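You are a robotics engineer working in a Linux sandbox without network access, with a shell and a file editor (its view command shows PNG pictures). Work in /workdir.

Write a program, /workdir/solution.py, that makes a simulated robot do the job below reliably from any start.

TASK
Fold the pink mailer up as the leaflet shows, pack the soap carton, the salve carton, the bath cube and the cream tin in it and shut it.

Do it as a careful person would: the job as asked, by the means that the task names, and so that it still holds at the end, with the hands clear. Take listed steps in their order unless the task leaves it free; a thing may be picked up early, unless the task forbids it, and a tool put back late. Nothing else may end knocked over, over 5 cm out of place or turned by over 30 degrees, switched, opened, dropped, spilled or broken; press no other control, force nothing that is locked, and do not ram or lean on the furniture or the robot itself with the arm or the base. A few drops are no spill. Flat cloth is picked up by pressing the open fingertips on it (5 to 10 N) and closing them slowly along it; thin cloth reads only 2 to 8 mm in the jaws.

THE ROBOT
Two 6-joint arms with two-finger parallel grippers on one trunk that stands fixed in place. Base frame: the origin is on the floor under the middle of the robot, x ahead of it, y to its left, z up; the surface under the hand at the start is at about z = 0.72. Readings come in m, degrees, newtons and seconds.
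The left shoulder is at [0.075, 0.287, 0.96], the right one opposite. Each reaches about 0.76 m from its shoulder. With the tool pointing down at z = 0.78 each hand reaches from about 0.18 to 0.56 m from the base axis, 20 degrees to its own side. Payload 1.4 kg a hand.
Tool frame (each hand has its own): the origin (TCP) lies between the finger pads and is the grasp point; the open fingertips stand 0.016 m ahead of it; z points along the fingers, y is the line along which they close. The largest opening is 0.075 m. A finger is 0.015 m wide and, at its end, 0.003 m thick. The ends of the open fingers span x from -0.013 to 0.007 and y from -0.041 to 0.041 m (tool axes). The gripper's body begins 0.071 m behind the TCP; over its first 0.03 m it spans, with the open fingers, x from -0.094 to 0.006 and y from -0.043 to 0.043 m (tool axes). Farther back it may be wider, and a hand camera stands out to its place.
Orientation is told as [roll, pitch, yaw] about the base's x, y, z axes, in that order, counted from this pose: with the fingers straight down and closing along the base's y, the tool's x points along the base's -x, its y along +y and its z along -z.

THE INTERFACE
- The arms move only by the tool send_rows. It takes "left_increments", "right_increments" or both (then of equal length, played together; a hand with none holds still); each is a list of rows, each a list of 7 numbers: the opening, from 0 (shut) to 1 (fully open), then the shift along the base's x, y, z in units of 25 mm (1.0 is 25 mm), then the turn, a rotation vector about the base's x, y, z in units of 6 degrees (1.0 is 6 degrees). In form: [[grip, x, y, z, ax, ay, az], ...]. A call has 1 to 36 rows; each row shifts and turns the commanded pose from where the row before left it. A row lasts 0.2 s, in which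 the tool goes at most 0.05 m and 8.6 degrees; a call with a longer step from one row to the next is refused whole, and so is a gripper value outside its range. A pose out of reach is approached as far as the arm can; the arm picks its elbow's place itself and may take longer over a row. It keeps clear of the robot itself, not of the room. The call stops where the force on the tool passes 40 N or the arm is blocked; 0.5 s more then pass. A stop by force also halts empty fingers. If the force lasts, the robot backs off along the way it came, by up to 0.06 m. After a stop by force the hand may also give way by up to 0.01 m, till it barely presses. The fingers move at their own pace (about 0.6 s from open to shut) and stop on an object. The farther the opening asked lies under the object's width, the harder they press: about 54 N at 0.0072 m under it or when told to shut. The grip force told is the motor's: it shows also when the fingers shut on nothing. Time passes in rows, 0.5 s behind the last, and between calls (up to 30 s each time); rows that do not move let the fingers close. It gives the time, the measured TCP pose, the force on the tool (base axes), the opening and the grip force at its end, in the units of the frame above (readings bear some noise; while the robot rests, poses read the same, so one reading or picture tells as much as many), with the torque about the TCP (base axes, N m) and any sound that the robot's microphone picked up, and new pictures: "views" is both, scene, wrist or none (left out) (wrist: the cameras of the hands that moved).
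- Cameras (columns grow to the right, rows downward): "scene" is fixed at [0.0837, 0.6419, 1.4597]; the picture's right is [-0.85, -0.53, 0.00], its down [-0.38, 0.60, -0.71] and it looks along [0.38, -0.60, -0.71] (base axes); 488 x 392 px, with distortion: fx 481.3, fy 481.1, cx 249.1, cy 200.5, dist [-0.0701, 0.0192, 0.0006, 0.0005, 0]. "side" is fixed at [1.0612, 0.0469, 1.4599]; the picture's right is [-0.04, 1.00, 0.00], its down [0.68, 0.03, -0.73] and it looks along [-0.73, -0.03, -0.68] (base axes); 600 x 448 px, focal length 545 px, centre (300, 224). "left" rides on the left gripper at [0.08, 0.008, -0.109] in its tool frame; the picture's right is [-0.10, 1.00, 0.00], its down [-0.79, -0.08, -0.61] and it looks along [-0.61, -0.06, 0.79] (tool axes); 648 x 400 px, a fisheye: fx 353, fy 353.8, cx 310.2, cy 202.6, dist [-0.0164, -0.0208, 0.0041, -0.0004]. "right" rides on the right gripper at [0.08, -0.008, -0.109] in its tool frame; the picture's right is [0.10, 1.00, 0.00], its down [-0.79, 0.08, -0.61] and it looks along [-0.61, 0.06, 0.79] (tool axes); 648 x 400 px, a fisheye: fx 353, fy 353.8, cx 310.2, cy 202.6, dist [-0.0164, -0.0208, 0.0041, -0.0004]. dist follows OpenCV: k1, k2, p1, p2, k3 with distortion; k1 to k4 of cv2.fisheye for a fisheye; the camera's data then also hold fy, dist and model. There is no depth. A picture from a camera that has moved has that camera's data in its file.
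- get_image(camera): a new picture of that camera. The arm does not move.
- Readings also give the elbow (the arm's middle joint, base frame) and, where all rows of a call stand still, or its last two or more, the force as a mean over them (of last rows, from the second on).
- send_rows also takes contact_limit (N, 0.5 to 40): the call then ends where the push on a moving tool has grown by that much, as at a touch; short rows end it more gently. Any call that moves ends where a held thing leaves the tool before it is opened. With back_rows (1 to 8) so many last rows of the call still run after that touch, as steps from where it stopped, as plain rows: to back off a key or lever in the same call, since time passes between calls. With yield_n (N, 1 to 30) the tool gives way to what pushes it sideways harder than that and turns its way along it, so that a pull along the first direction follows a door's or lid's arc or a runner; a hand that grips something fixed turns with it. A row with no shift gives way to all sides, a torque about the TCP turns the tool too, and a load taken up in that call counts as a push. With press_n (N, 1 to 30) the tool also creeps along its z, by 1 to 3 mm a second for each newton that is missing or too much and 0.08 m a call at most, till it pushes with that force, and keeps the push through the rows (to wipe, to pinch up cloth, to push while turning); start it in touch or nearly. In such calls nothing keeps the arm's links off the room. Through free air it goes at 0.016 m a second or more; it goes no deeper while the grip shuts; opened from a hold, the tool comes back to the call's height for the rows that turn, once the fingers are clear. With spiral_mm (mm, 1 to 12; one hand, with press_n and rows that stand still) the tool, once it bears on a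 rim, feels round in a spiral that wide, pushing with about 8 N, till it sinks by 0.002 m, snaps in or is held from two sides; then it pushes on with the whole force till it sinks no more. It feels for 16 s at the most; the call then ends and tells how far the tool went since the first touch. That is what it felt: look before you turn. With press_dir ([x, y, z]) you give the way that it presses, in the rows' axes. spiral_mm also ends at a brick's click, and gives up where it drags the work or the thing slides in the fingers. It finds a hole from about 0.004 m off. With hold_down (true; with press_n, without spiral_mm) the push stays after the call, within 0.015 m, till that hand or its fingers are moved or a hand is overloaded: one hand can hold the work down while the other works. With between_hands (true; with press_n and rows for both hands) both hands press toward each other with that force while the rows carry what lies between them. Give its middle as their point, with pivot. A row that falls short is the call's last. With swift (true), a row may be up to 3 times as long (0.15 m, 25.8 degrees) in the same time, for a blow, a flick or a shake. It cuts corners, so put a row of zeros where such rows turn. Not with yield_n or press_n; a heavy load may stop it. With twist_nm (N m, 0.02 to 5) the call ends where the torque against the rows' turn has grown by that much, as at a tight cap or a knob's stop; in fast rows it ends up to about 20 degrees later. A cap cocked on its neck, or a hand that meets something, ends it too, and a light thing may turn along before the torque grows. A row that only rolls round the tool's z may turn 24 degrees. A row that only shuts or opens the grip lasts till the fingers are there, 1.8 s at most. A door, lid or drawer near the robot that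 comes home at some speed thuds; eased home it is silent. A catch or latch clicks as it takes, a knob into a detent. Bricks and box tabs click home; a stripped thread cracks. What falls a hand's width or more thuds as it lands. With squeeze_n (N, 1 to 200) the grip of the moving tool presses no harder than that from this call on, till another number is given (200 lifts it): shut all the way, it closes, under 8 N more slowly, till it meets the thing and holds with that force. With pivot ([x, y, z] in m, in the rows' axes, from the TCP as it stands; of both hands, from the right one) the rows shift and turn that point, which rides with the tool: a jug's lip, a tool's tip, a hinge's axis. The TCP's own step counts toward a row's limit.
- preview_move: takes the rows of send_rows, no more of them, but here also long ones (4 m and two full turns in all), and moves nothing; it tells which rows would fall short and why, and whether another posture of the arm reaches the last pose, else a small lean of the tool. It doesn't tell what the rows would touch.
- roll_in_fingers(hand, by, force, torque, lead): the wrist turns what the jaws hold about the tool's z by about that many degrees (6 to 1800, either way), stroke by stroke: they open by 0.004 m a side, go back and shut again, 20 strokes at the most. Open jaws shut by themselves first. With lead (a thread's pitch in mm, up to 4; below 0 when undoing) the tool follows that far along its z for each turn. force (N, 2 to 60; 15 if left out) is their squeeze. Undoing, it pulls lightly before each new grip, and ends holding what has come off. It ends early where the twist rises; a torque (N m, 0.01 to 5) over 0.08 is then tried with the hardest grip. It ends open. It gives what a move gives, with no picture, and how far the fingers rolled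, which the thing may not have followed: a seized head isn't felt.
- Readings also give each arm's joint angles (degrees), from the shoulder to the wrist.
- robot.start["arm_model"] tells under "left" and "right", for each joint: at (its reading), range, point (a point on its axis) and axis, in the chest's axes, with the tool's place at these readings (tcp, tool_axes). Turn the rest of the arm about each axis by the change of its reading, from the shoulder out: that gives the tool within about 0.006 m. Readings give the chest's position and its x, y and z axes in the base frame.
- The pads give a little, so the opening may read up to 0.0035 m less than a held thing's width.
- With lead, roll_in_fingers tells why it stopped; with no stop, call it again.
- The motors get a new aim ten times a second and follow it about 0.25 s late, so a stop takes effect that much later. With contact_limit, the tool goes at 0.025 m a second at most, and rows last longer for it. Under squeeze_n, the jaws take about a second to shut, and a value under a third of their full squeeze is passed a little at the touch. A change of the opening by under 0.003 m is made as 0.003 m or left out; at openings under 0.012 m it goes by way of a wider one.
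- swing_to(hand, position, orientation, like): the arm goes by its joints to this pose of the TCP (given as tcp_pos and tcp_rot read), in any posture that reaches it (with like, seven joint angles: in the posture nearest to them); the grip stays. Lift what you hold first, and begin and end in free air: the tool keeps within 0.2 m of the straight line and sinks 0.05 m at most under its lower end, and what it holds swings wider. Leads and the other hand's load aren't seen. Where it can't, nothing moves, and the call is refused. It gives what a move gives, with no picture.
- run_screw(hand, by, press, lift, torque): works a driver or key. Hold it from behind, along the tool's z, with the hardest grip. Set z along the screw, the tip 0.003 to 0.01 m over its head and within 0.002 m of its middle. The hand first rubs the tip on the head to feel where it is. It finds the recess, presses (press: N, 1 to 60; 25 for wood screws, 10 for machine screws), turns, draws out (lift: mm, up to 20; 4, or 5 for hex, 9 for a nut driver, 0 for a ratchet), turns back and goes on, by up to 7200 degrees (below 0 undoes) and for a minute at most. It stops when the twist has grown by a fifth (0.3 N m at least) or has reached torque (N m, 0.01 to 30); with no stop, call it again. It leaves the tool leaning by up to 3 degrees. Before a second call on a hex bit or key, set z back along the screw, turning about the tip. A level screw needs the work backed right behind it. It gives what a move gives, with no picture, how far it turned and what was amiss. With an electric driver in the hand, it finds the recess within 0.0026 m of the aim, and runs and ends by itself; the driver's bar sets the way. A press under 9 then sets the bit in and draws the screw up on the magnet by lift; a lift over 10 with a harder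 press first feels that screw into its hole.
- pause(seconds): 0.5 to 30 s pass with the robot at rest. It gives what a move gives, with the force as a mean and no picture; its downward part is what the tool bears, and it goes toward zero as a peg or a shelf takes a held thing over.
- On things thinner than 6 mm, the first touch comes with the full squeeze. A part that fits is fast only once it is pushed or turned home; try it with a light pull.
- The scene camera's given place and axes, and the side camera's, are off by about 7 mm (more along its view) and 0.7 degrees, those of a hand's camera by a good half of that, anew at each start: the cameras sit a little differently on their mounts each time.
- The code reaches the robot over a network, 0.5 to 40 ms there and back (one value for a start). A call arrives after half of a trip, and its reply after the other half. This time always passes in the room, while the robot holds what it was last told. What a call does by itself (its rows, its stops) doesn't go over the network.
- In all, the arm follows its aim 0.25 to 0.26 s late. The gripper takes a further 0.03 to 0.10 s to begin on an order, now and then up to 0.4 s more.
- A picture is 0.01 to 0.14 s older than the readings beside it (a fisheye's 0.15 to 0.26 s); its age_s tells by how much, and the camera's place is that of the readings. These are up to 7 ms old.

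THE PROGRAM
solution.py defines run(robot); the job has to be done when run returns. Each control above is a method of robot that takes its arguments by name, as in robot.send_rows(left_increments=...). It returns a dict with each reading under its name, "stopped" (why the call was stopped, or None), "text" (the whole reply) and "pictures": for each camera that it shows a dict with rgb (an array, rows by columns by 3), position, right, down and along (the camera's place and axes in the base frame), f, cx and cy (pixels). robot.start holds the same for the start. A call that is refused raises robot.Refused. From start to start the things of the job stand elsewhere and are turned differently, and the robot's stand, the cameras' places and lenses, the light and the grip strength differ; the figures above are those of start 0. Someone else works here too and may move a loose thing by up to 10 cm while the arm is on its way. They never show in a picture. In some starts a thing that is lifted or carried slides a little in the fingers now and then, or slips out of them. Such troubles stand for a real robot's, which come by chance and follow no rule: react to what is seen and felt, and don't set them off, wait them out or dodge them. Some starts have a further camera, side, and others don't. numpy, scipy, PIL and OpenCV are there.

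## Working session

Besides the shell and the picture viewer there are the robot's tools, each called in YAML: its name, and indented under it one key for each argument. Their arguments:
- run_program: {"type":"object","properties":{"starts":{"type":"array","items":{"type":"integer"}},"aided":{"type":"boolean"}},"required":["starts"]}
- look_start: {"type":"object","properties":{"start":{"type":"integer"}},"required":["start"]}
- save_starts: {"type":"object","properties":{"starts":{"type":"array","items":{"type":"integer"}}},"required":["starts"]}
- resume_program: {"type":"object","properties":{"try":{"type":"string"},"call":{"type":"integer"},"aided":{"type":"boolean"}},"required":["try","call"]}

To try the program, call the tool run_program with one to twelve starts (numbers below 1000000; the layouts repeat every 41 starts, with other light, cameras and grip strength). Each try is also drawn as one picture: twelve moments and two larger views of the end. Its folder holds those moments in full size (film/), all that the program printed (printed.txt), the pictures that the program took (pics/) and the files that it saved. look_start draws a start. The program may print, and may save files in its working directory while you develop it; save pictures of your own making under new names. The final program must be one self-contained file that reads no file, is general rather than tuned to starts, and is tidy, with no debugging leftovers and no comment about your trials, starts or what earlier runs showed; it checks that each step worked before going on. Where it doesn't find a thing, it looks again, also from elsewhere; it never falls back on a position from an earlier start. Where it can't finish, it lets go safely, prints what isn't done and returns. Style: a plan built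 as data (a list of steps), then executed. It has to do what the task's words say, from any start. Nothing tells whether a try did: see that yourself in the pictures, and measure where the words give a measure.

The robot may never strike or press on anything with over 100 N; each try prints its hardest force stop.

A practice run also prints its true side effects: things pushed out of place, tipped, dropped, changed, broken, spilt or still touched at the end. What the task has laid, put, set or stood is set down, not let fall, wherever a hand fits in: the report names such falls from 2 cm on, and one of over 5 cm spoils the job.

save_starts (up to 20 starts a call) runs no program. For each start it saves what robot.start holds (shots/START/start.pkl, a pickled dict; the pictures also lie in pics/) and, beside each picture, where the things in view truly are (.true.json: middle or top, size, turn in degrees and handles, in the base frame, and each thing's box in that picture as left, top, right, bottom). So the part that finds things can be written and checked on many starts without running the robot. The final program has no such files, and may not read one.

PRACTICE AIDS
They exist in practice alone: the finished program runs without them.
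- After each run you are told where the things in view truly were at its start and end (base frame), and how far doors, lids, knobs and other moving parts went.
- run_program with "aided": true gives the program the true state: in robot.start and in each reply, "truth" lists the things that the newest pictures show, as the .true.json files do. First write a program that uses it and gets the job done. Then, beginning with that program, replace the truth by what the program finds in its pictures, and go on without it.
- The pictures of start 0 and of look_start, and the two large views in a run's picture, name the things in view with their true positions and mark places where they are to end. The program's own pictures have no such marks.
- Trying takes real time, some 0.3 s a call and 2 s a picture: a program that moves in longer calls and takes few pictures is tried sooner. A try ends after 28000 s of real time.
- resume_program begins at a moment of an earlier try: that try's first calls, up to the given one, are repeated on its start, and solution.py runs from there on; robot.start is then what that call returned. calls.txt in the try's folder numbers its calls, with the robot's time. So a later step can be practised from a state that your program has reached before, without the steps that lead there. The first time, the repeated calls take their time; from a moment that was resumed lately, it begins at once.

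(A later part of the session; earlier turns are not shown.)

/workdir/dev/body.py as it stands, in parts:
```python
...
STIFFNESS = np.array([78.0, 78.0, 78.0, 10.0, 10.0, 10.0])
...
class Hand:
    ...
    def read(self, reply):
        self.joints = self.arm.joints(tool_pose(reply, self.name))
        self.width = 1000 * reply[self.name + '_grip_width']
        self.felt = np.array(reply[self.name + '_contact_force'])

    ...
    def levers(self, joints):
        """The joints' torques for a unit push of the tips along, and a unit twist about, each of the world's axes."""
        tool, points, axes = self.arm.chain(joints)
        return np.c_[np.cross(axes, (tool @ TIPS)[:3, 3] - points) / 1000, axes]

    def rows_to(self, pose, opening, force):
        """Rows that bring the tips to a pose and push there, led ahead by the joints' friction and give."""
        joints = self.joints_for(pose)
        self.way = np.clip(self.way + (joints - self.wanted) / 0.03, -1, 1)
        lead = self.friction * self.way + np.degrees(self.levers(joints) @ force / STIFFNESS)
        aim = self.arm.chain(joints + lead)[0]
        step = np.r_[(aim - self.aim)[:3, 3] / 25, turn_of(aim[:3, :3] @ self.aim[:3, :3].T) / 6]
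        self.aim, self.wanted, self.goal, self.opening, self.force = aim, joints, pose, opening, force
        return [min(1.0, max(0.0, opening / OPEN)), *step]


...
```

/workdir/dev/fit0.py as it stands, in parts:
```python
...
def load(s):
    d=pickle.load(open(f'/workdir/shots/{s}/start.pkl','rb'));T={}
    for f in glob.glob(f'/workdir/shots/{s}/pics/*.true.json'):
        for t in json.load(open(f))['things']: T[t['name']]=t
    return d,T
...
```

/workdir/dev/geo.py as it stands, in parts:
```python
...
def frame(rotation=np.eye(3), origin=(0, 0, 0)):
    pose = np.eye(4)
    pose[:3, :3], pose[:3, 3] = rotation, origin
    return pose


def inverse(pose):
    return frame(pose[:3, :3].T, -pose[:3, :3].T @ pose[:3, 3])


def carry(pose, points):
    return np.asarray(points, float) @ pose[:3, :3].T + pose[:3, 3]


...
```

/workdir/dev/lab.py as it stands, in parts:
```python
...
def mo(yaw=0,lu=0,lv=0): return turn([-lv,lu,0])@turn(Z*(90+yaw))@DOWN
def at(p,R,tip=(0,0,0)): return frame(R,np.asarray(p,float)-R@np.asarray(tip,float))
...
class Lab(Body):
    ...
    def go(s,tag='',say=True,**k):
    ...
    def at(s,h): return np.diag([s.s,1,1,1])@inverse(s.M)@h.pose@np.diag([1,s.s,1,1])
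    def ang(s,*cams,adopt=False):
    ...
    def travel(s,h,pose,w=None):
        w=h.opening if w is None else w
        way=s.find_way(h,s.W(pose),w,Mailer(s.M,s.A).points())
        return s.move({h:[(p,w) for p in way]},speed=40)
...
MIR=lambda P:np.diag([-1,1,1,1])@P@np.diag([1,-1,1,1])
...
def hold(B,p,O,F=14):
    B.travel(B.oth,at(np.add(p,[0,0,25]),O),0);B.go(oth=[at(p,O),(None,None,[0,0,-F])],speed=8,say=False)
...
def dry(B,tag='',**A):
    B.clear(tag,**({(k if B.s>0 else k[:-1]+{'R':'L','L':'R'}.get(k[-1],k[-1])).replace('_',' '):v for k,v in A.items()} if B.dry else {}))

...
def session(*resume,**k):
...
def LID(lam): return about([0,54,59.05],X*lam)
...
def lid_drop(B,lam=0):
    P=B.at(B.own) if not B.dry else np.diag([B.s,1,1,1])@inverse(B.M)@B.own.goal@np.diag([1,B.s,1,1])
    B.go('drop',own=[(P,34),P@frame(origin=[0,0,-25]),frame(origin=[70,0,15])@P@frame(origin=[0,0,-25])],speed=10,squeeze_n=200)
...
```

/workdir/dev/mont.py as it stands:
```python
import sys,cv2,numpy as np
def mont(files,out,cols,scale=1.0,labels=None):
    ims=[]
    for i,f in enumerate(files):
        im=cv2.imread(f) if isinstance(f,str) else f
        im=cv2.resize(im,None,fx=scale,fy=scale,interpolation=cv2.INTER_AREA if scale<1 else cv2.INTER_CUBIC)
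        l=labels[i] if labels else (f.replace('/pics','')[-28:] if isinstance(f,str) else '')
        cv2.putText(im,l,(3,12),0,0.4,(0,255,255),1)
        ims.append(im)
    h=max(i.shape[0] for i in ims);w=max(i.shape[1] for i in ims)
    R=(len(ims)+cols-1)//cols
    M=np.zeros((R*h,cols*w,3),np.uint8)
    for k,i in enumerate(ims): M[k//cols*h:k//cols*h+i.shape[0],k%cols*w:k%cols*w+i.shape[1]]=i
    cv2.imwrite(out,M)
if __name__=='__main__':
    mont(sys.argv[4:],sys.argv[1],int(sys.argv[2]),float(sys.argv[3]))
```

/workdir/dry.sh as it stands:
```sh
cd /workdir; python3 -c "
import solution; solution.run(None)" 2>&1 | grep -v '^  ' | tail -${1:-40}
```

resume_program:
  try: "075_start37"
  call: 227
  aided: true

```text
start 37: the program ran to its end; ended at 560 s after 28 calls; force stops 0; side effects: none; picture: runs/076_start37/film.png
truly, at the start (base frame, m): pink mailer middle [0.366, -0.018, 0.721], turned -85.0 degrees; soap carton middle [0.311, 0.261, 0.73], turned -88.0 degrees; pink mailer inside top [0.37, -0.017, 0.723], turned -85.0 degrees; salve carton middle [0.319, -0.34, 0.73], turned -75.0 degrees; bath cube middle [0.396, 0.298, 0.731], turned -88.0 degrees; cream tin middle [0.391, -0.326, 0.729], turned -92.0 degrees; pink mailer left outer wall middle [0.354, 0.109, 0.721], turned to -0.0 degrees (shut 90.0, open 0.0); pink mailer left wall top middle [0.351, 0.141, 0.721], turned to 0.0 degrees (shut 90.0, open 0.0); pink mailer left front ear middle [0.274, 0.092, 0.721], turned to -0.0 degrees (shut 90.0, open 0.0); pink mailer right inner wall middle [0.384, -0.209, 0.721], turned to 0.0 degrees (shut 90.0, open 0.0); pink mailer right wall top middle [0.381, -0.177, 0.721], turned to 0.0 degrees (shut 90.0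, open 0.0); pink mailer left inner wall middle [0.348, 0.173, 0.721], turned to 0.0 degrees (shut 90.0, open 0.0); pink mailer right front ear middle [0.296, -0.144, 0.721], turned to -0.0 degrees (shut 90.0, open 0.0); pink mailer right outer wall middle [0.378, -0.145, 0.721], turned to -0.0 degrees (shut 90.0, open 0.0); pink mailer left back ear middle [0.436, 0.108, 0.721], turned to 0.0 degrees (shut 90.0, open 0.0); pink mailer front wall middle [0.284, -0.026, 0.721], turned to 0.0 degrees (shut 90.0, open 0.0)
truly, at the end (base frame, m): pink mailer middle [0.324, -0.007, 0.721], turned -84.0 degrees; soap carton middle [0.323, 0.039, 0.733], turned 2.0 degrees; pink mailer inside top [0.328, -0.006, 0.723], turned -84.0 degrees; salve carton middle [0.319, -0.34, 0.73], turned -75.0 degrees; bath cube middle [0.396, 0.298, 0.731], turned -88.0 degrees; cream tin middle [0.391, -0.326, 0.729], turned -92.0 degrees; pink mailer right lid wing middle [0.377, -0.109, 0.832], turned to 15.7 degrees (shut 90.0, open 0.0); pink mailer left lid wing middle [0.36, 0.106, 0.832], turned to 1.4 degrees (shut 90.0, open 0.0); pink mailer right wall top middle [0.334, -0.101, 0.779], turned to 91.8 degrees (shut 90.0, open 0.0); pink mailer left wall top middle [0.314, 0.088, 0.78], turned to 87.5 degrees (shut 90.0, open 0.0); pink mailer right outer wall middle [0.334, -0.105, 0.751], turned to 89.5 degrees (shut 90.0, open 0.0); pink mailer right inner wall middle [0.334, -0.098, 0.751], turned to 87.5 degrees (shut 90.0, open 0.0); pink mailer left outer wall middle [0.314, 0.091, 0.751], turned to 89.5 degrees (shut 90.0, open 0.0); pink mailer left inner wall middle [0.315, 0.084, 0.751], turned to 91.8 degrees (shut 90.0, open 0.0); pink mailer lid middle [0.371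, -0.002, 0.832], turned to 4.4 degrees (shut 90.0, open 0.0); pink mailer right front ear middle [0.304, -0.105, 0.749], turned to 89.5 degrees (shut 90.0, open 0.0)
truly, parts that move: pink mailer left outer wall turns from 90 (shut) to 0 (open) degrees: -0 at the start, -0 to 89.5 on the way, 89.5 at the end; pink mailer left wall top turns from 90 (shut) to 0 (open) degrees: 0 at the start, 0 to 87.5 on the way, 87.5 at the end; pink mailer left front ear turns from 90 (shut) to 0 (open) degrees: -0 at the start, -0 to 89.5 on the way, 89.5 at the end; pink mailer right inner wall turns from 90 (shut) to 0 (open) degrees: 0 at the start, 0 to 87.5 on the way, 87.5 at the end; pink mailer right wall top turns from 90 (shut) to 0 (open) degrees: 0 at the start, 0 to 91.9 on the way, 91.8 at the end; pink mailer left inner wall turns from 90 (shut) to 0 (open) degrees: 0 at the start, 0 to 91.8 on the way, 91.8 at the end; pink mailer right front ear turns from 90 (shut) to 0 (open) degrees: -0 at the start, -0 to 89.5 on the way, 89.5 at the end; pink mailer right outer wall turns from 90 (shut) to 0 (open) degrees: -0 at the start, -0 to 89.5 on the way, 89.5 at the end
229 in l [66.2 53.4 91.9] off [ 0.2 -0.6 -2.1] w 33.8
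230 shut l [65.2 53.3 90.4] off [ 0.2 -0.7 -3.6] w 2.2
231 tip l [64.9 43.3 92.1] off [-0.1 -1.6 -0.7] w 2.2
    232 at [3.1 0.8] 1 z0.722 t1 {'lid': 11.5, 'back': 91.3}
234 sweep r [ 40.3  44.5 171.7] off [-4.7 25.8 38.8] w 41.3
    235 at [3.1 0.8] 0 z0.722 t0 {'tuck': 21.7, 'lid': 15.2}
236 pinch r [ 41.3  33.8 166.8] off [-3.7  5.9 33.6] w 0.0
    237 at [ 4.  -0.3] 1 z0.722 t0 {'tuck': 12.7}
238 off r [ 42.6  15.2 184. ] off [-2.4 20.5 12. ] w 69.2
    239 at [  7.9 -30.6] -11 z0.724 t2 {'wingL': 8.6, 'tuck': 21.9}
240  l [-59.6  29.2  87.9] off [  5.4 -21.8  -6. ] w 3.9
242 sweep r [ 89.4  62.3 104.7] off [24.4 23.9  4.9] w 41.6
    243 at [ 1.4 -8.1] -2 z0.724 t1 {'wingL': 5.4, 'wingR': 36.1, 'lid': 2.8}
244 pinch r [ 72.8  57.9 101. ] off [ 9.8 10.6  0.4] w 0.0
    245 at [ 2.6 -6.2] -1 z0.724 t1 {'wingL': 3.6, 'wingR': 20.7}
246 drop l [163.8  44.2 109.4] off [-0.2 -0.8 -3. ] w 33.5
248 sweep l [64.8 37.2 97.6] off [-0.2 -1.2 -2.2] w 42.5
    249 at [  9.8 -31.8] 10 z0.721 t0 {'wingR': 16.8, 'wingL': 1.9, 'lid': 5.6}
250 pinch l [62.9 47.9 98.4] off [-0.1  0.5 -2.2] w 0.0
    251 at [  9.8 -31.8] 10 z0.721 t0 {}
252 off l [123.5  25.3 100.2] off [-1.5  2.9  1.8] w 70.1
    253 at [  7.8 -45.7] 17 z0.721 t0 {'tuck': 9.0}
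254 off r [126.1  21.5  98. ] off [ 1.1 -1.  -0.4] w 70.5
    255 at [ -1.2 -75.1] 2 z0.721 t0 {}
real 155 sim 559.7
```

```bash
cd /workdir/dev; cat > /tmp/t.py <<'E'
from lab import *
L=pickle.load(open('../runs/076_start37/log.pkl','rb'))
for i in (233,234,236,238,241,242,244):
    r=L[i];h=r['hands']['right'];print(i,r['right_contact_force'],r['right_wrist_torque'],(h.joints-h.wanted).round(1),r['left_contact_force'],[k for k in r if not k.startswith(('left','right','chest'))])
E
python3 - < /tmp/t.py; ls ../runs/076_start37/pics; cd ..; python3 dev/mont.py /tmp/a.png 3 1 $(ls runs/076_start37/pics/*side.png | head -6)
```

```text
233 [-6.6, -5.1, -2.3] [0.05, 0.02, 0.06] [-0.2 -0.1  0.1  0.3 -0.2 -0.3] [1.0, 0.1, -1.1] ['stopped', 'text', 't', 'truth', 'pictures', 'hands', 'M', 'A']
234 [0.2, 0.5, 11.0] [-0.04, 0.28, -0.03] [-0.3 -3.  -2.1 -1.7  3.1 -1.6] [0.5, 0.1, -3.3] ['stopped', 'text', 't', 'truth', 'pictures', 'hands', 'M', 'A']
236 [-5.6, -0.8, 11.7] [0.01, 0.1, 0.0] [ 0.4 -3.1 -2.   2.2  1.2 -0.7] [1.2, -0.6, -2.1] ['stopped', 'text', 't', 'truth', 'pictures', 'hands', 'M', 'A']
238 [3.7, 0.4, -0.4] [0.09, 0.1, -0.11] [-0.5 -0.5 -0.7 -3.3  2.5 -0.2] [-3.2, 1.6, -0.3] ['stopped', 'text', 't', 'truth', 'pictures', 'hands', 'M', 'A']
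241 [2.3, -0.4, 0.0] [0.06, 0.0, 0.0] [ 0.1  0.1 -0.5  0.6 -0.3 -0.3] [-3.3, -0.2, -0.2] ['stopped', 'text', 't', 'truth', 'pictures', 'hands', 'M', 'A']
242 [4.5, -7.9, 0.2] [0.16, 0.13, 0.23] [-2.7 -0.9 -1.  -0.7  2.9 -1. ] [-3.0, 4.8, 2.8] ['stopped', 'text', 't', 'truth', 'pictures', 'hands', 'M', 'A']
244 [-0.6, -2.9, 2.1] [0.01, 0.05, 0.0] [-1.  -0.2 -0.5 -0.4  1.6 -0.2] [-1.6, 3.1, 0.9] ['stopped', 'text', 't', 'truth', 'pictures', 'hands', 'M', 'A']
293_side.json
293_side.png
297_side.json
297_side.png
299_side.json
299_side.png
301_side.json
301_side.png
305_side.json
305_side.png
307_side.json
307_side.png
312_side.json
312_side.png
314_side.json
314_side.png
316_side.json
316_side.png
318_side.json
318_side.png
```

View /tmp/a.png

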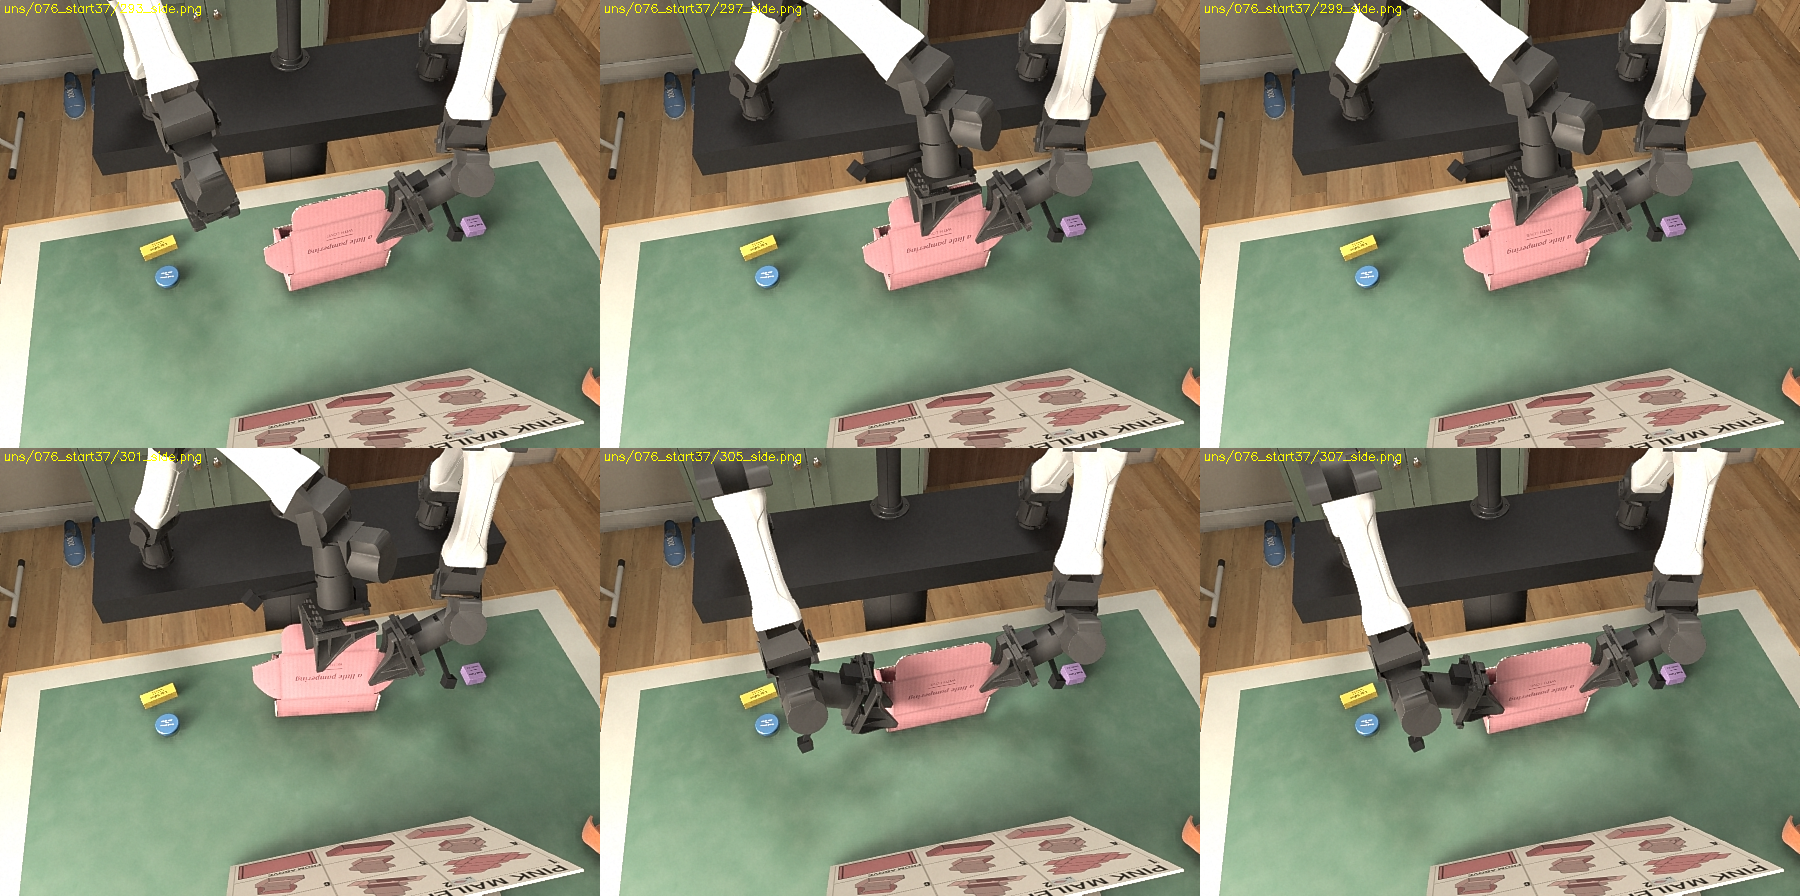

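```bash
cd /workdir; python3 -c "
import cv2,numpy as np
a=[cv2.resize(cv2.imread(f'runs/076_start37/pics/{n}_side.png')[150:300,240:440],None,fx=4,fy=4,interpolation=cv2.INTER_CUBIC) for n in (297,305)]
cv2.imwrite('/tmp/a.png',np.hstack(a))"
```

```text
(no output)
```

View /tmp/a.png

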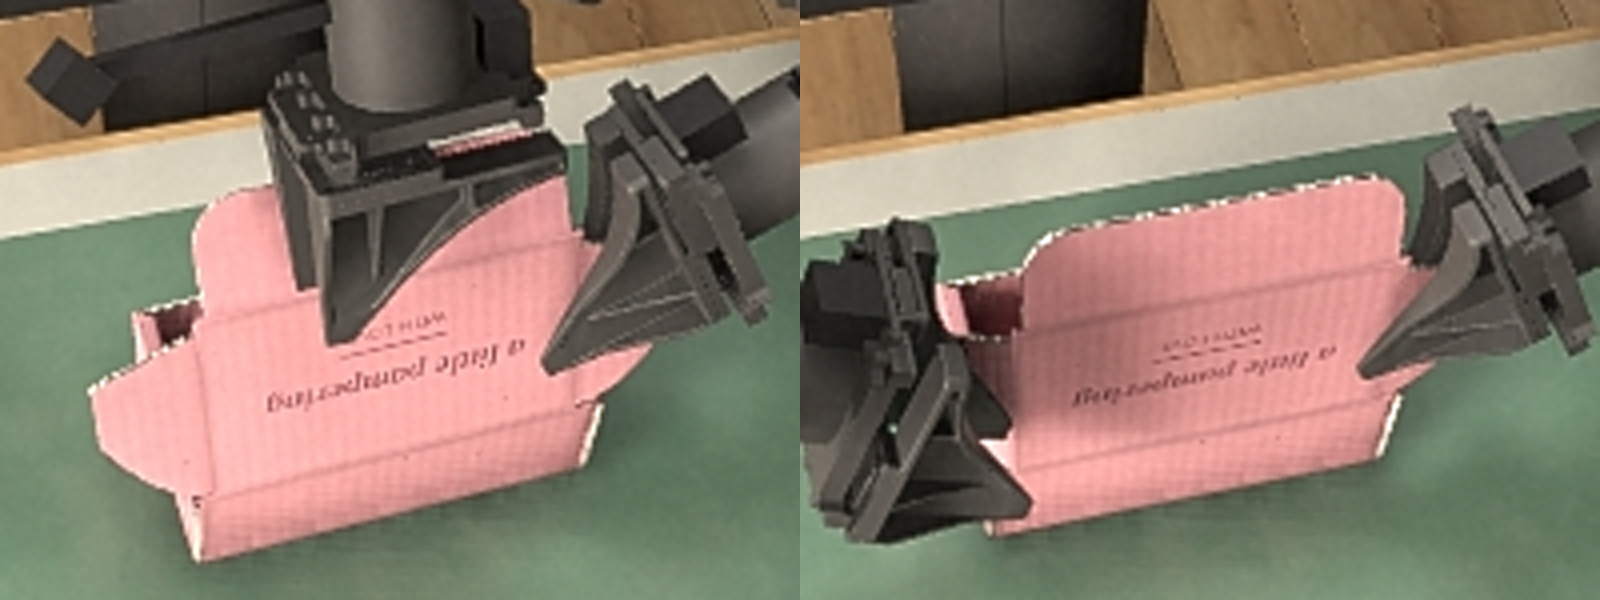

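```bash
cd /workdir/dev; python3 - <<'E'
s=open('body.py').read()
s=s.replace('''    def rows_to(self''','''    def lacking(self):
        """The further push at the tips that would make up for the joints' lag."""
        give = np.degrees(self.levers(self.joints)[:, :3] / STIFFNESS[:, None])
        return np.linalg.solve(give.T @ give + 0.004 * np.eye(3), give.T @ (self.wanted - self.joints))

    def rows_to(self''')
open('body.py','w').write(s)
E
cat >> lab.py <<'E'
def cur(B,h): return np.diag([B.s,1,1,1])@inverse(B.M)@h.goal@np.diag([1,B.s,1,1])
def track(B,poses,most=9,tol=3,both=True,cam='side',speed=7,tries=3,tag='trk'):
    S=B.M[:3,:3]@np.diag([B.s,1,1]);hs=dict(own=B.own,**(dict(oth=B.oth) if both else {}))
    F={k:S.T@h.force[:3] for k,h in hs.items()}
    for i,P in enumerate(poses):
        P=P if isinstance(P,tuple) else (P,None)
        for t in range(tries):
            B.go(own=[(*P,F['own'])],**(dict(oth=[(None,None,F['oth'])]) if both else {}),speed=speed,say=False)
            if B.dry: break
            e={k:S.T@(h.pose-h.goal)[:3,3] for k,h in hs.items()}
            print(B.n,tag,i,*[f'{e[k]} F{F[k]}' for k in hs])
            for k,h in hs.items():
                f=F[k]+.9*S.T@h.lacking();F[k]=f*min(1,most/(np.linalg.norm(f)+1e-9))
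            if max(map(np.linalg.norm,e.values()))<tol: break
        if cam: B.ang(cam)
def crease_tuck(B,lam=15,u=45,yaw=90):
    w=42;O=mo(yaw,0,0);s=np.sign(O[1,1]);tip=lambda w:(0,-s*w/2,0);L=LID(lam)
    K=[(40,8)]+[(41*math.cos(a)+4*math.sin(a),-41*math.sin(a)+4*math.cos(a)) for a in np.radians([15,35,60,85,105,122])]
    P=[L@at([u,54+b,163.5+a],O,tip(w)) for a,b in K]
    B.travel(B.own,frame(origin=[0,0,22])@P[0],w);B.go(own=P[:1],say=False)
    track(B,P[1:],tol=5)
def crease_wing(B,lam=5,z=112,lean=72):
    w=42;O=mo(90,lean,0);s=np.sign(O[1,1]);tip=lambda w:(0,-s*w/2,0);L=LID(lam)
    K=[(38,8)]+[(39*math.cos(a)+4*math.sin(a),-39*math.sin(a)+4*math.cos(a)) for a in np.radians([15,35,60,85,105,122])]
    P=[L@at([87+a,54+b,z],O,tip(w)) for a,b in K]
    B.travel(B.own,frame(origin=[22,0,0])@P[0],w);B.go(own=P[:1],say=False)
    track(B,P[1:],tol=5)
E
cd ..; cat > solution.py <<'E'
import sys; sys.path.insert(0,'/workdir/dev')
from lab import *
@session(76,232)
def run(B):
    B.s=1;crease_tuck(B)
E
./dry.sh
```

```text
(no output)
```

resume_program:
  try: "076_start37"
  call: 232
  aided: true

```text
start 37: the program ran to its end; ended at 531 s after 21 calls; force stops 0; side effects: parcel lid is still touched; parcel flap is still touched; parcel left dust is still touched; picture: runs/077_start37/film.png
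truly, at the start (base frame, m): pink mailer middle [0.366, -0.018, 0.721], turned -85.0 degrees; soap carton middle [0.311, 0.261, 0.73], turned -88.0 degrees; pink mailer inside top [0.37, -0.017, 0.723], turned -85.0 degrees; salve carton middle [0.319, -0.34, 0.73], turned -75.0 degrees; bath cube middle [0.396, 0.298, 0.731], turned -88.0 degrees; cream tin middle [0.391, -0.326, 0.729], turned -92.0 degrees; pink mailer left outer wall middle [0.354, 0.109, 0.721], turned to -0.0 degrees (shut 90.0, open 0.0); pink mailer left wall top middle [0.351, 0.141, 0.721], turned to 0.0 degrees (shut 90.0, open 0.0); pink mailer left front ear middle [0.274, 0.092, 0.721], turned to -0.0 degrees (shut 90.0, open 0.0); pink mailer right inner wall middle [0.384, -0.209, 0.721], turned to 0.0 degrees (shut 90.0, open 0.0); pink mailer right wall top middle [0.381, -0.177, 0.721], turned to 0.0 degrees (shut 90.0, open 0.0); pink mailer left inner wall middle [0.348, 0.173, 0.721], turned to 0.0 degrees (shut 90.0, open 0.0); pink mailer right front ear middle [0.296, -0.144, 0.721], turned to -0.0 degrees (shut 90.0, open 0.0); pink mailer right outer wall middle [0.378, -0.145, 0.721], turned to -0.0 degrees (shut 90.0, open 0.0); pink mailer left back ear middle [0.436, 0.108, 0.721], turned to 0.0 degrees (shut 90.0, open 0.0); pink mailer front wall middle [0.284, -0.026, 0.721], turned to 0.0 degrees (shut 90.0, open 0.0)
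truly, at the end (base frame, m): pink mailer middle [0.401, -0.007, 0.723], turned -86.0 degrees; soap carton middle [0.398, 0.037, 0.735], turned 3.0 degrees; pink mailer inside top [0.405, -0.006, 0.725], turned -86.0 degrees; salve carton middle [0.319, -0.34, 0.73], turned -75.0 degrees; bath cube middle [0.396, 0.298, 0.731], turned -88.0 degrees; cream tin middle [0.391, -0.326, 0.729], turned -92.0 degrees; pink mailer left lid wing middle [0.431, 0.103, 0.833], turned to 0.8 degrees (shut 90.0, open 0.0); pink mailer tuck flap middle [0.405, -0.007, 0.864], turned to 118.9 degrees (shut 90.0, open 0.0); pink mailer left wall top middle [0.394, 0.088, 0.782], turned to 87.5 degrees (shut 90.0, open 0.0); pink mailer lid middle [0.438, -0.005, 0.832], turned to 13.8 degrees (shut 90.0, open 0.0); pink mailer left inner wall middle [0.395, 0.085, 0.753], turned to 91.8 degrees (shut 90.0, open 0.0); pink mailer left outer wall middle [0.394, 0.092, 0.753], turned to 89.5 degrees (shut 90.0, open 0.0); pink mailer right lid wing middle [0.445, -0.113, 0.832], turned to 0.0 degrees (shut 90.0, open 0.0); pink mailer back wall middle [0.454, -0.003, 0.753], turned to 91.3 degrees (shut 90.0, open 0.0); pink mailer right wall top middle [0.406, -0.102, 0.78], turned to 91.9 degrees (shut 90.0, open 0.0); pink mailer right inner wall middle [0.406, -0.098, 0.752], turned to 87.4 degrees (shut 90.0, open 0.0)
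truly, parts that move: pink mailer left outer wall turns from 90 (shut) to 0 (open) degrees: -0 at the start, -0 to 89.5 on the way, 89.5 at the end; pink mailer left wall top turns from 90 (shut) to 0 (open) degrees: 0 at the start, 0 to 87.5 on the way, 87.5 at the end; pink mailer left front ear turns from 90 (shut) to 0 (open) degrees: -0 at the start, -0 to -0 on the way, -0 at the end; pink mailer right inner wall turns from 90 (shut) to 0 (open) degrees: 0 at the start, 0 to 87.4 on the way, 87.4 at the end; pink mailer right wall top turns from 90 (shut) to 0 (open) degrees: 0 at the start, 0 to 91.9 on the way, 91.9 at the end; pink mailer left inner wall turns from 90 (shut) to 0 (open) degrees: 0 at the start, 0 to 91.8 on the way, 91.8 at the end; pink mailer right front ear turns from 90 (shut) to 0 (open) degrees: -0 at the start, -0 to -0 on the way, -0 at the end; pink mailer right outer wall turns from 90 (shut) to 0 (open) degrees: -0 at the start, -0 to 89.5 on the way, 89.5 at the end
235 trk 0 [0.6 9.6 7. ] F[0. 0. 0.] [ 1.1 -2.7 -0.7] F[0. 0. 0.]
236 trk 0 [0.5 6.8 6.5] F[-0.4 -0.6 -1.1] [ 1.4 -2.6 -0.4] F[0.3 0.6 0.5]
237 trk 0 [0.1 4.6 5.2] F[-0.6 -0.8 -2.3] [ 0.1 -1.7 -0.6] F[0.2 1.  0.9]
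    238 at [ 4.  -0.3] 0 z0.722 t1 {'tuck': 6.4}
239 trk 1 [-0.1  9.3 10.2] F[-0.7 -1.  -3.4] [ 0.9 -2.  -0.6] F[0.3 1.2 1.2]
240 trk 1 [-0.2  8.5  7.9] F[-0.8 -1.2 -5.4] [ 0.9 -2.  -0.5] F[-0.1  1.1  1.7]
241 trk 1 [0.3 6.4 6.7] F[-0.9 -1.8 -6.7] [ 0.1 -1.  -0.6] F[-0.5  1.1  2.2]
    242 at [ 4.  -0.3] -1 z0.722 t1 {'tuck': 13.3, 'lid': 14.9}
243 trk 2 [-0.6  0.6 -1.2] F[-1.  -2.2 -8. ] [-0.2 -0.9 -0.8] F[-0.8  0.9  2.8]
    244 at [ 3.  -0.2] -1 z0.722 t0 {'tuck': 53.0}
245 trk 3 [-0.9 -4.7 -8.4] F[-1.1 -2.5 -7.6] [ 0.1 -1.  -0.7] F[-1.1  0.5  3.4]
246 trk 3 [-0.9 -4.3 -8.4] F[-0.9 -2.3 -5.5] [ 0.2 -1.  -0.6] F[-1.5  0.1  4. ]
247 trk 3 [-1.1 -4.3 -7.5] F[-0.8 -2.2 -3.4] [ 0.2 -1.  -0. ] F[-1.8 -0.1  4.6]
    248 at [ 3.  -0.2] -1 z0.723 t1 {'tuck': 90.6}
249 trk 4 [-0.6 -6.   4.8] F[-1.  -2.2 -1.6] [ 0.2 -1.1  0.2] F[-2.  -0.3  5.1]
250 trk 4 [-0.6 -3.8 -0.7] F[-0.8 -0.5 -3.9] [ 0.  -1.2  0.1] F[-2.  -0.4  5.5]
    251 at [ 2.9 -1.2] -1 z0.723 t1 {'tuck': 101.2}
252 trk 5 [-0.4 -2.7 -1.7] F[-0.6  0.4 -4.2] [0.2 0.1 1.3] F[-2.  -0.5  5.8]
    253 at [4.1 1.7] 0 z0.723 t1 {'tuck': 118.9}
real 59 sim 530.7
```

```bash
cd /workdir; cat > solution.py <<'E'
import sys; sys.path.insert(0,'/workdir/dev')
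from lab import *
@session(77,253)
def run(B):
    B.s=1;O=mo(90,0,0);L=LID(15);u=45
    B.go(oth=[(None,None,[0,0,-2])],say=False)
    B.go('pinch',own=[(L@at([u,54-6,163.5-27],O),0,[0,0,0])],speed=3,wait=4,squeeze_n=40);B.ang('side');dry(B,tuck=170)
    B.go('off',own=[(L@at([u,54-28,163.5-16],O),74),L@at([u,54-28,163.5+25],O)],speed=6,squeeze_n=200);dry(B,tuck=97);B.ang('side')
    B.go(oth=[LID(5)@MIR(at([65,54,94],mo(90,68,0)))],speed=5);dry(B,lid=5);B.ang('side',adopt=True)
    crease_wing(B)
E
sed -i 's/def track(B,poses,most=9,tol=3,both=True/def track(B,poses,most=9,tol=3,both=False/' dev/lab.py; ./dry.sh
```

```text
 l m30 z49 bar61 lid:-0 tuck:-1 wingL:0 | r m40 z155 bar61 lid:-1 tuck:-1 | hands 44 lead [9, 5]
 l m30 z49 bar61 lid:-0 tuck:8 wingL:0 | r m34 z189 bar61  | hands 67 lead [9, 7]
 l m27 z48 bar61 lid:-1 tuck:8 wingL:1 | r m34 z189 bar61  | hands 60 lead [15, 7]
```

resume_program:
  try: "077_start37"
  call: 253
  aided: true

```text
start 37: the program ran to its end; ended at 553 s after 23 calls; force stops 0; side effects: parcel lid is still touched; parcel right dust is still touched; parcel left dust is still touched; picture: runs/078_start37/film.png
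truly, at the start (base frame, m): pink mailer middle [0.366, -0.018, 0.721], turned -85.0 degrees; soap carton middle [0.311, 0.261, 0.73], turned -88.0 degrees; pink mailer inside top [0.37, -0.017, 0.723], turned -85.0 degrees; salve carton middle [0.319, -0.34, 0.73], turned -75.0 degrees; bath cube middle [0.396, 0.298, 0.731], turned -88.0 degrees; cream tin middle [0.391, -0.326, 0.729], turned -92.0 degrees; pink mailer left outer wall middle [0.354, 0.109, 0.721], turned to -0.0 degrees (shut 90.0, open 0.0); pink mailer left wall top middle [0.351, 0.141, 0.721], turned to 0.0 degrees (shut 90.0, open 0.0); pink mailer left front ear middle [0.274, 0.092, 0.721], turned to -0.0 degrees (shut 90.0, open 0.0); pink mailer right inner wall middle [0.384, -0.209, 0.721], turned to 0.0 degrees (shut 90.0, open 0.0); pink mailer right wall top middle [0.381, -0.177, 0.721], turned to 0.0 degrees (shut 90.0, open 0.0); pink mailer left inner wall middle [0.348, 0.173, 0.721], turned to 0.0 degrees (shut 90.0, open 0.0); pink mailer right front ear middle [0.296, -0.144, 0.721], turned to -0.0 degrees (shut 90.0, open 0.0); pink mailer right outer wall middle [0.378, -0.145, 0.721], turned to -0.0 degrees (shut 90.0, open 0.0); pink mailer left back ear middle [0.436, 0.108, 0.721], turned to 0.0 degrees (shut 90.0, open 0.0); pink mailer front wall middle [0.284, -0.026, 0.721], turned to 0.0 degrees (shut 90.0, open 0.0)
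truly, at the end (base frame, m): pink mailer middle [0.394, -0.008, 0.722], turned -86.0 degrees; soap carton middle [0.391, 0.035, 0.733], turned 4.0 degrees; pink mailer inside top [0.398, -0.008, 0.724], turned -86.0 degrees; salve carton middle [0.319, -0.34, 0.73], turned -75.0 degrees; bath cube middle [0.396, 0.298, 0.731], turned -88.0 degrees; cream tin middle [0.391, -0.326, 0.729], turned -92.0 degrees; pink mailer right lid wing middle [0.432, -0.081, 0.833], turned to 122.2 degrees (shut 90.0, open 0.0); pink mailer left lid wing middle [0.436, 0.104, 0.832], turned to 0.7 degrees (shut 90.0, open 0.0); pink mailer left wall top middle [0.387, 0.087, 0.78], turned to 87.5 degrees (shut 90.0, open 0.0); pink mailer right wall top middle [0.401, -0.103, 0.781], turned to 91.9 degrees (shut 90.0, open 0.0); pink mailer left inner wall middle [0.387, 0.083, 0.751], turned to 91.8 degrees (shut 90.0, open 0.0); pink mailer lid middle [0.444, -0.004, 0.833], turned to 3.0 degrees (shut 90.0, open 0.0); pink mailer left outer wall middle [0.387, 0.09, 0.751], turned to 89.5 degrees (shut 90.0, open 0.0); pink mailer right inner wall middle [0.4, -0.099, 0.752], turned to 87.4 degrees (shut 90.0, open 0.0); pink mailer right outer wall middle [0.401, -0.106, 0.752], turned to 89.5 degrees (shut 90.0, open 0.0); pink mailer tuck flap middle [0.415, -0.006, 0.882], turned to 93.3 degrees (shut 90.0, open 0.0)
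truly, parts that move: pink mailer left outer wall turns from 90 (shut) to 0 (open) degrees: -0 at the start, -0 to 89.5 on the way, 89.5 at the end; pink mailer left wall top turns from 90 (shut) to 0 (open) degrees: 0 at the start, 0 to 87.5 on the way, 87.5 at the end; pink mailer left front ear turns from 90 (shut) to 0 (open) degrees: -0 at the start, -0 to -0 on the way, -0 at the end; pink mailer right inner wall turns from 90 (shut) to 0 (open) degrees: 0 at the start, 0 to 87.4 on the way, 87.4 at the end; pink mailer right wall top turns from 90 (shut) to 0 (open) degrees: 0 at the start, 0 to 91.9 on the way, 91.9 at the end; pink mailer left inner wall turns from 90 (shut) to 0 (open) degrees: 0 at the start, 0 to 91.8 on the way, 91.8 at the end; pink mailer right front ear turns from 90 (shut) to 0 (open) degrees: -0 at the start, -0 to -0 on the way, -0 at the end; pink mailer right outer wall turns from 90 (shut) to 0 (open) degrees: -0 at the start, -0 to 89.5 on the way, 89.5 at the end
255 pinch r [ 44.7  29.5 140.1] off [-0.3  1.3  7.8] w 4.9
    256 at [ 3.9 -1.3] 0 z0.722 t0 {'tuck': 172.0}
257 off r [ 46.3  -6.7 177. ] off [ 1.3 -0.2  0.2] w 74.2
    258 at [ 3.9 -2.3] 1 z0.722 t0 {'tuck': 93.3}
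259  l [-65.6  48.5  90.2] off [-0.6 -2.4 -3.6] w 2.1
    260 at [ 4.9 -1.3] 1 z0.721 t0 {'lid': 3.5}
263 trk 0 [1.3 4.  1.1] F[0. 0. 0.]
    264 at [-1.1 -0.9] -1 z0.722 t0 {'wingR': 8.8}
265 trk 1 [2.1 5.9 2.4] F[-0.6 -0.2 -0.1]
266 trk 1 [2.  4.4 2.5] F[-1.2 -0.9 -0.3]
267 trk 1 [1.4 1.4 2.9] F[-1.9 -1.6 -0.5]
    268 at [-0.5 -6. ] -2 z0.722 t0 {'wingR': 16.9}
269 trk 2 [-2.6 -3.   1.4] F[-3.  -1.2 -1.2]
    270 at [-0.5 -6. ] -2 z0.722 t0 {'wingR': 54.6}
271 trk 3 [-0.6 -2.5 -2.5] F[-3.1 -0.1 -1.4]
    272 at [-0.5 -6. ] -2 z0.722 t0 {'wingR': 80.7}
273 trk 4 [-1.8 -2.5 -1.7] F[-3.2  0.7 -1. ]
    274 at [-0.4 -5. ] -1 z0.722 t0 {'wingR': 105.1}
275 trk 5 [-2.  -3.3  0.8] F[-2.7  1.2 -0.5]
    276 at [-0.3 -4. ] -1 z0.722 t0 {'wingR': 122.2}
real 73 sim 552.9
```

```bash
cd /workdir; cat >> dev/lab.py <<'E'
def crease_wing(B,lam=5,z=112,lean=72,cam=None):
    w=42;O=mo(90,lean,0);s=np.sign(O[1,1]);tip=lambda w:(0,-s*w/2,0);L=LID(lam)
    K=[(38,8)]+[(39*math.cos(a)+4*math.sin(a),-39*math.sin(a)+4*math.cos(a)) for a in np.radians([15,35,60,85,105,122])]
    P=[L@at([87+a,54+b,z],O,tip(w)) for a,b in K]
    B.travel(B.own,frame(origin=[22,0,0])@P[0],w);B.go(own=P[:1],say=False)
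    track(B,P[1:],tol=5,cam=cam);dry(B,wingR=122)
def pinch_wing(B,lam=5,z=108,lean=72):
    B.go('pinch',own=[(LID(lam)@at([66,54-3,z],mo(90,lean,0)),0,[0,0,0])],speed=3,wait=4,squeeze_n=40);B.ang('side');dry(B,wingR=175)
def wing_off(B,lam=5,z=108,lean=72):
    O=mo(90,lean,0);L=LID(lam)
    B.go('off',own=[(L@at([70,54-28,z],O),74,[0,0,0]),L@at([125,54-28,z],O)],speed=5,squeeze_n=200);dry(B,wingR=97);B.ang('side')
def wedge(lam,tau,d=24,u=25,w=None,lean=None):
    a=(180-tau)/2;w=2*d*math.sin(math.radians(a))+2.7 if w is None else w
    O=mo(90,0,-(lam-a if lean is None else lean));s=np.sign(O[1,1])
    return at(carry(LID(lam),[u,55.35,163.5-d]),O,(0,s*w/2,0)),w
def shut(B):
    hold(B,[-96,-15,61],mo(0,-30,-15),10);dry(B)
    P,w=wedge(-2,93,14,w=72,lean=8);B.travel(B.own,frame(origin=[0,0,25])@P,w);B.go(own=[P],say=False);dry(B,lid=0)
    for k in ((15,93,16,25,72,10),(32,93,20,25,72,10),(48,93,24,25,60,10),(48,125),(60,125),(73,125),(73,125,24,25,72,30),(82,95,24,25,72,20),(91,90,24,25,72,15)):
        track(B,[wedge(*k)],tol=4,tries=2,most=12);dry(B,k[0],lid=k[0],tuck=k[1])
E
cat > solution.py <<'E'
import sys; sys.path.insert(0,'/workdir/dev')
from lab import *
@session(78,276)
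def run(B):
    B.s=1;pinch_wing(B);B.ang('side',adopt=True)
    B.s=-1;lid_drop(B);crease_wing(B);pinch_wing(B);wing_off(B)
    B.s=1;wing_off(B);B.ang('side',adopt=True)
    shut(B)
E
./dry.sh
```

```text
 l m27 z48 bar61 lid:-1 wingL:-0 | r m17 z50 bar61 lid:-1 tuck:9 wingR:-1 | hands 132 lead [15, 5]
 l m24 z53 bar61 lid:4 tuck:10 wingL:2 | r m17 z50 bar61 lid:-1 tuck:9 wingR:-1 | hands 132 lead [15, 5]
 l m24 z50 bar61 lid:-1 tuck:9 wingL:-1 | r m17 z50 bar61 lid:-1 tuck:9 wingR:-1 | hands 128 lead [5, 5]
 l m19 z48 bar61  | r m17 z50 bar61 lid:-1 tuck:9 wingR:-1 | hands 188 lead [7, 5]
 l m19 z48 bar61  | r m16 z48 bar61  | hands 246 lead [7, 5]
 l m46 z76 bar61 lid:9 tuck:1 front earL:4 outerL:-1 topL:-1 innerL:0 wingL:8 | r m16 z48 bar61  | hands 201 lead [55, 5]
 l m46 z76 bar61 lid:7 tuck:-0 front earL:4 outerL:-1 topL:-1 innerL:0 wingL:9 | r m26 z163 bar61 lid:3 tuck:2 | hands 33 lead [55, 7]
15 l m46 z76 bar61 lid:5 tuck:5 front earL:4 outerL:-1 topL:-1 innerL:0 wingL:6 | r m33 z156 bar61 lid:1 tuck:3 | hands 33 lead [55, 5]
32 l m46 z76 bar61 lid:7 tuck:8 front earL:4 outerL:-1 topL:-1 innerL:0 wingL:10 | r m38 z142 bar61 lid:1 tuck:9 | hands 26 lead [55, 4]
48 l m46 z76 bar61 front earL:4 outerL:-1 topL:-1 innerL:0 wingL:10 | r m42 z127 bar61 lid:1 | hands 17 lead [55, 4]
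48 l m46 z76 bar61 front earL:4 outerL:-1 topL:-1 innerL:0 wingL:10 | r m54 z126 bar61 lid:1 tuck:-1 | hands 14 lead [55, 5]
60 l m46 z76 bar61 front earL:4 outerL:-1 topL:-1 innerL:0 wingL:9 | r m60 z104 bar61 lid:1 tuck:-1 | hands 13 lead [55, 4]
TROUBLE the arms would meet
TROUBLE 276 the arms would meet
```

```bash
cd /workdir; sed -i 's/hold(B,\[-96,-15,61\],mo(0,-30,-15),10)/hold(B,[-95,-15,62],mo(0,-42,-12),10)/; s/,25,72,/,35,72,/g; s/,25,60,/,35,60,/; s/def wedge(lam,tau,d=24,u=25/def wedge(lam,tau,d=24,u=35/' dev/lab.py; ./dry.sh 12
```

```text
 l m19 z48 bar61  | r m16 z48 bar61  | hands 246 lead [7, 5]
 l m44 z65 bar61 lid:11 front earL:4 outerL:1 topL:-1 innerL:1 | r m16 z48 bar61  | hands 220 lead [53, 5]
 l m44 z65 bar61 front earL:4 outerL:1 topL:-1 innerL:1 | r m28 z163 bar61 lid:3 tuck:2 | hands 57 lead [53, 7]
15 l m44 z65 bar61 lid:9 front earL:4 outerL:1 topL:-1 innerL:1 | r m35 z156 bar61 lid:1 tuck:3 | hands 56 lead [53, 4]
32 l m44 z65 bar61 front earL:4 outerL:1 topL:-1 innerL:1 wingL:12 | r m39 z142 bar61 lid:1 tuck:9 | hands 49 lead [53, 4]
48 l m44 z65 bar61 front earL:4 outerL:1 topL:-1 innerL:1 wingL:10 | r m43 z127 bar61 lid:1 | hands 39 lead [53, 3]
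48 l m44 z65 bar61 front earL:4 outerL:1 topL:-1 innerL:1 wingL:10 | r m55 z126 bar61 lid:1 tuck:-1 | hands 37 lead [53, 5]
60 l m44 z65 bar61 front earL:4 outerL:1 topL:-1 innerL:1 wingL:8 | r m58 z104 bar61 lid:1 tuck:-1 | hands 33 lead [53, 4]
73 l m44 z65 bar61 lid:10 front earL:4 outerL:1 topL:-1 innerL:1 wingL:6 | r m47 z79 bar61 front:10 lid:0 tuck:-1 | hands 32 lead [53, 6]
73 l m44 z65 bar61 lid:10 front earL:4 outerL:1 topL:-1 innerL:1 wingL:6 | r m54 z66 bar61 lid:1 | hands 32 lead [53, 4]
82 l m44 z65 bar61 lid:5 front earL:4 outerL:1 topL:-1 innerL:1 wingL:5 | r m61 z68 bar61 lid:1 | hands 32 lead [53, 4]
91 l m44 z65 bar61 lid:6 front earL:4 outerL:1 topL:-1 innerL:1 wingL:6 | r m62 z63 bar61 lid:1 | hands 32 lead [53, 4]
```

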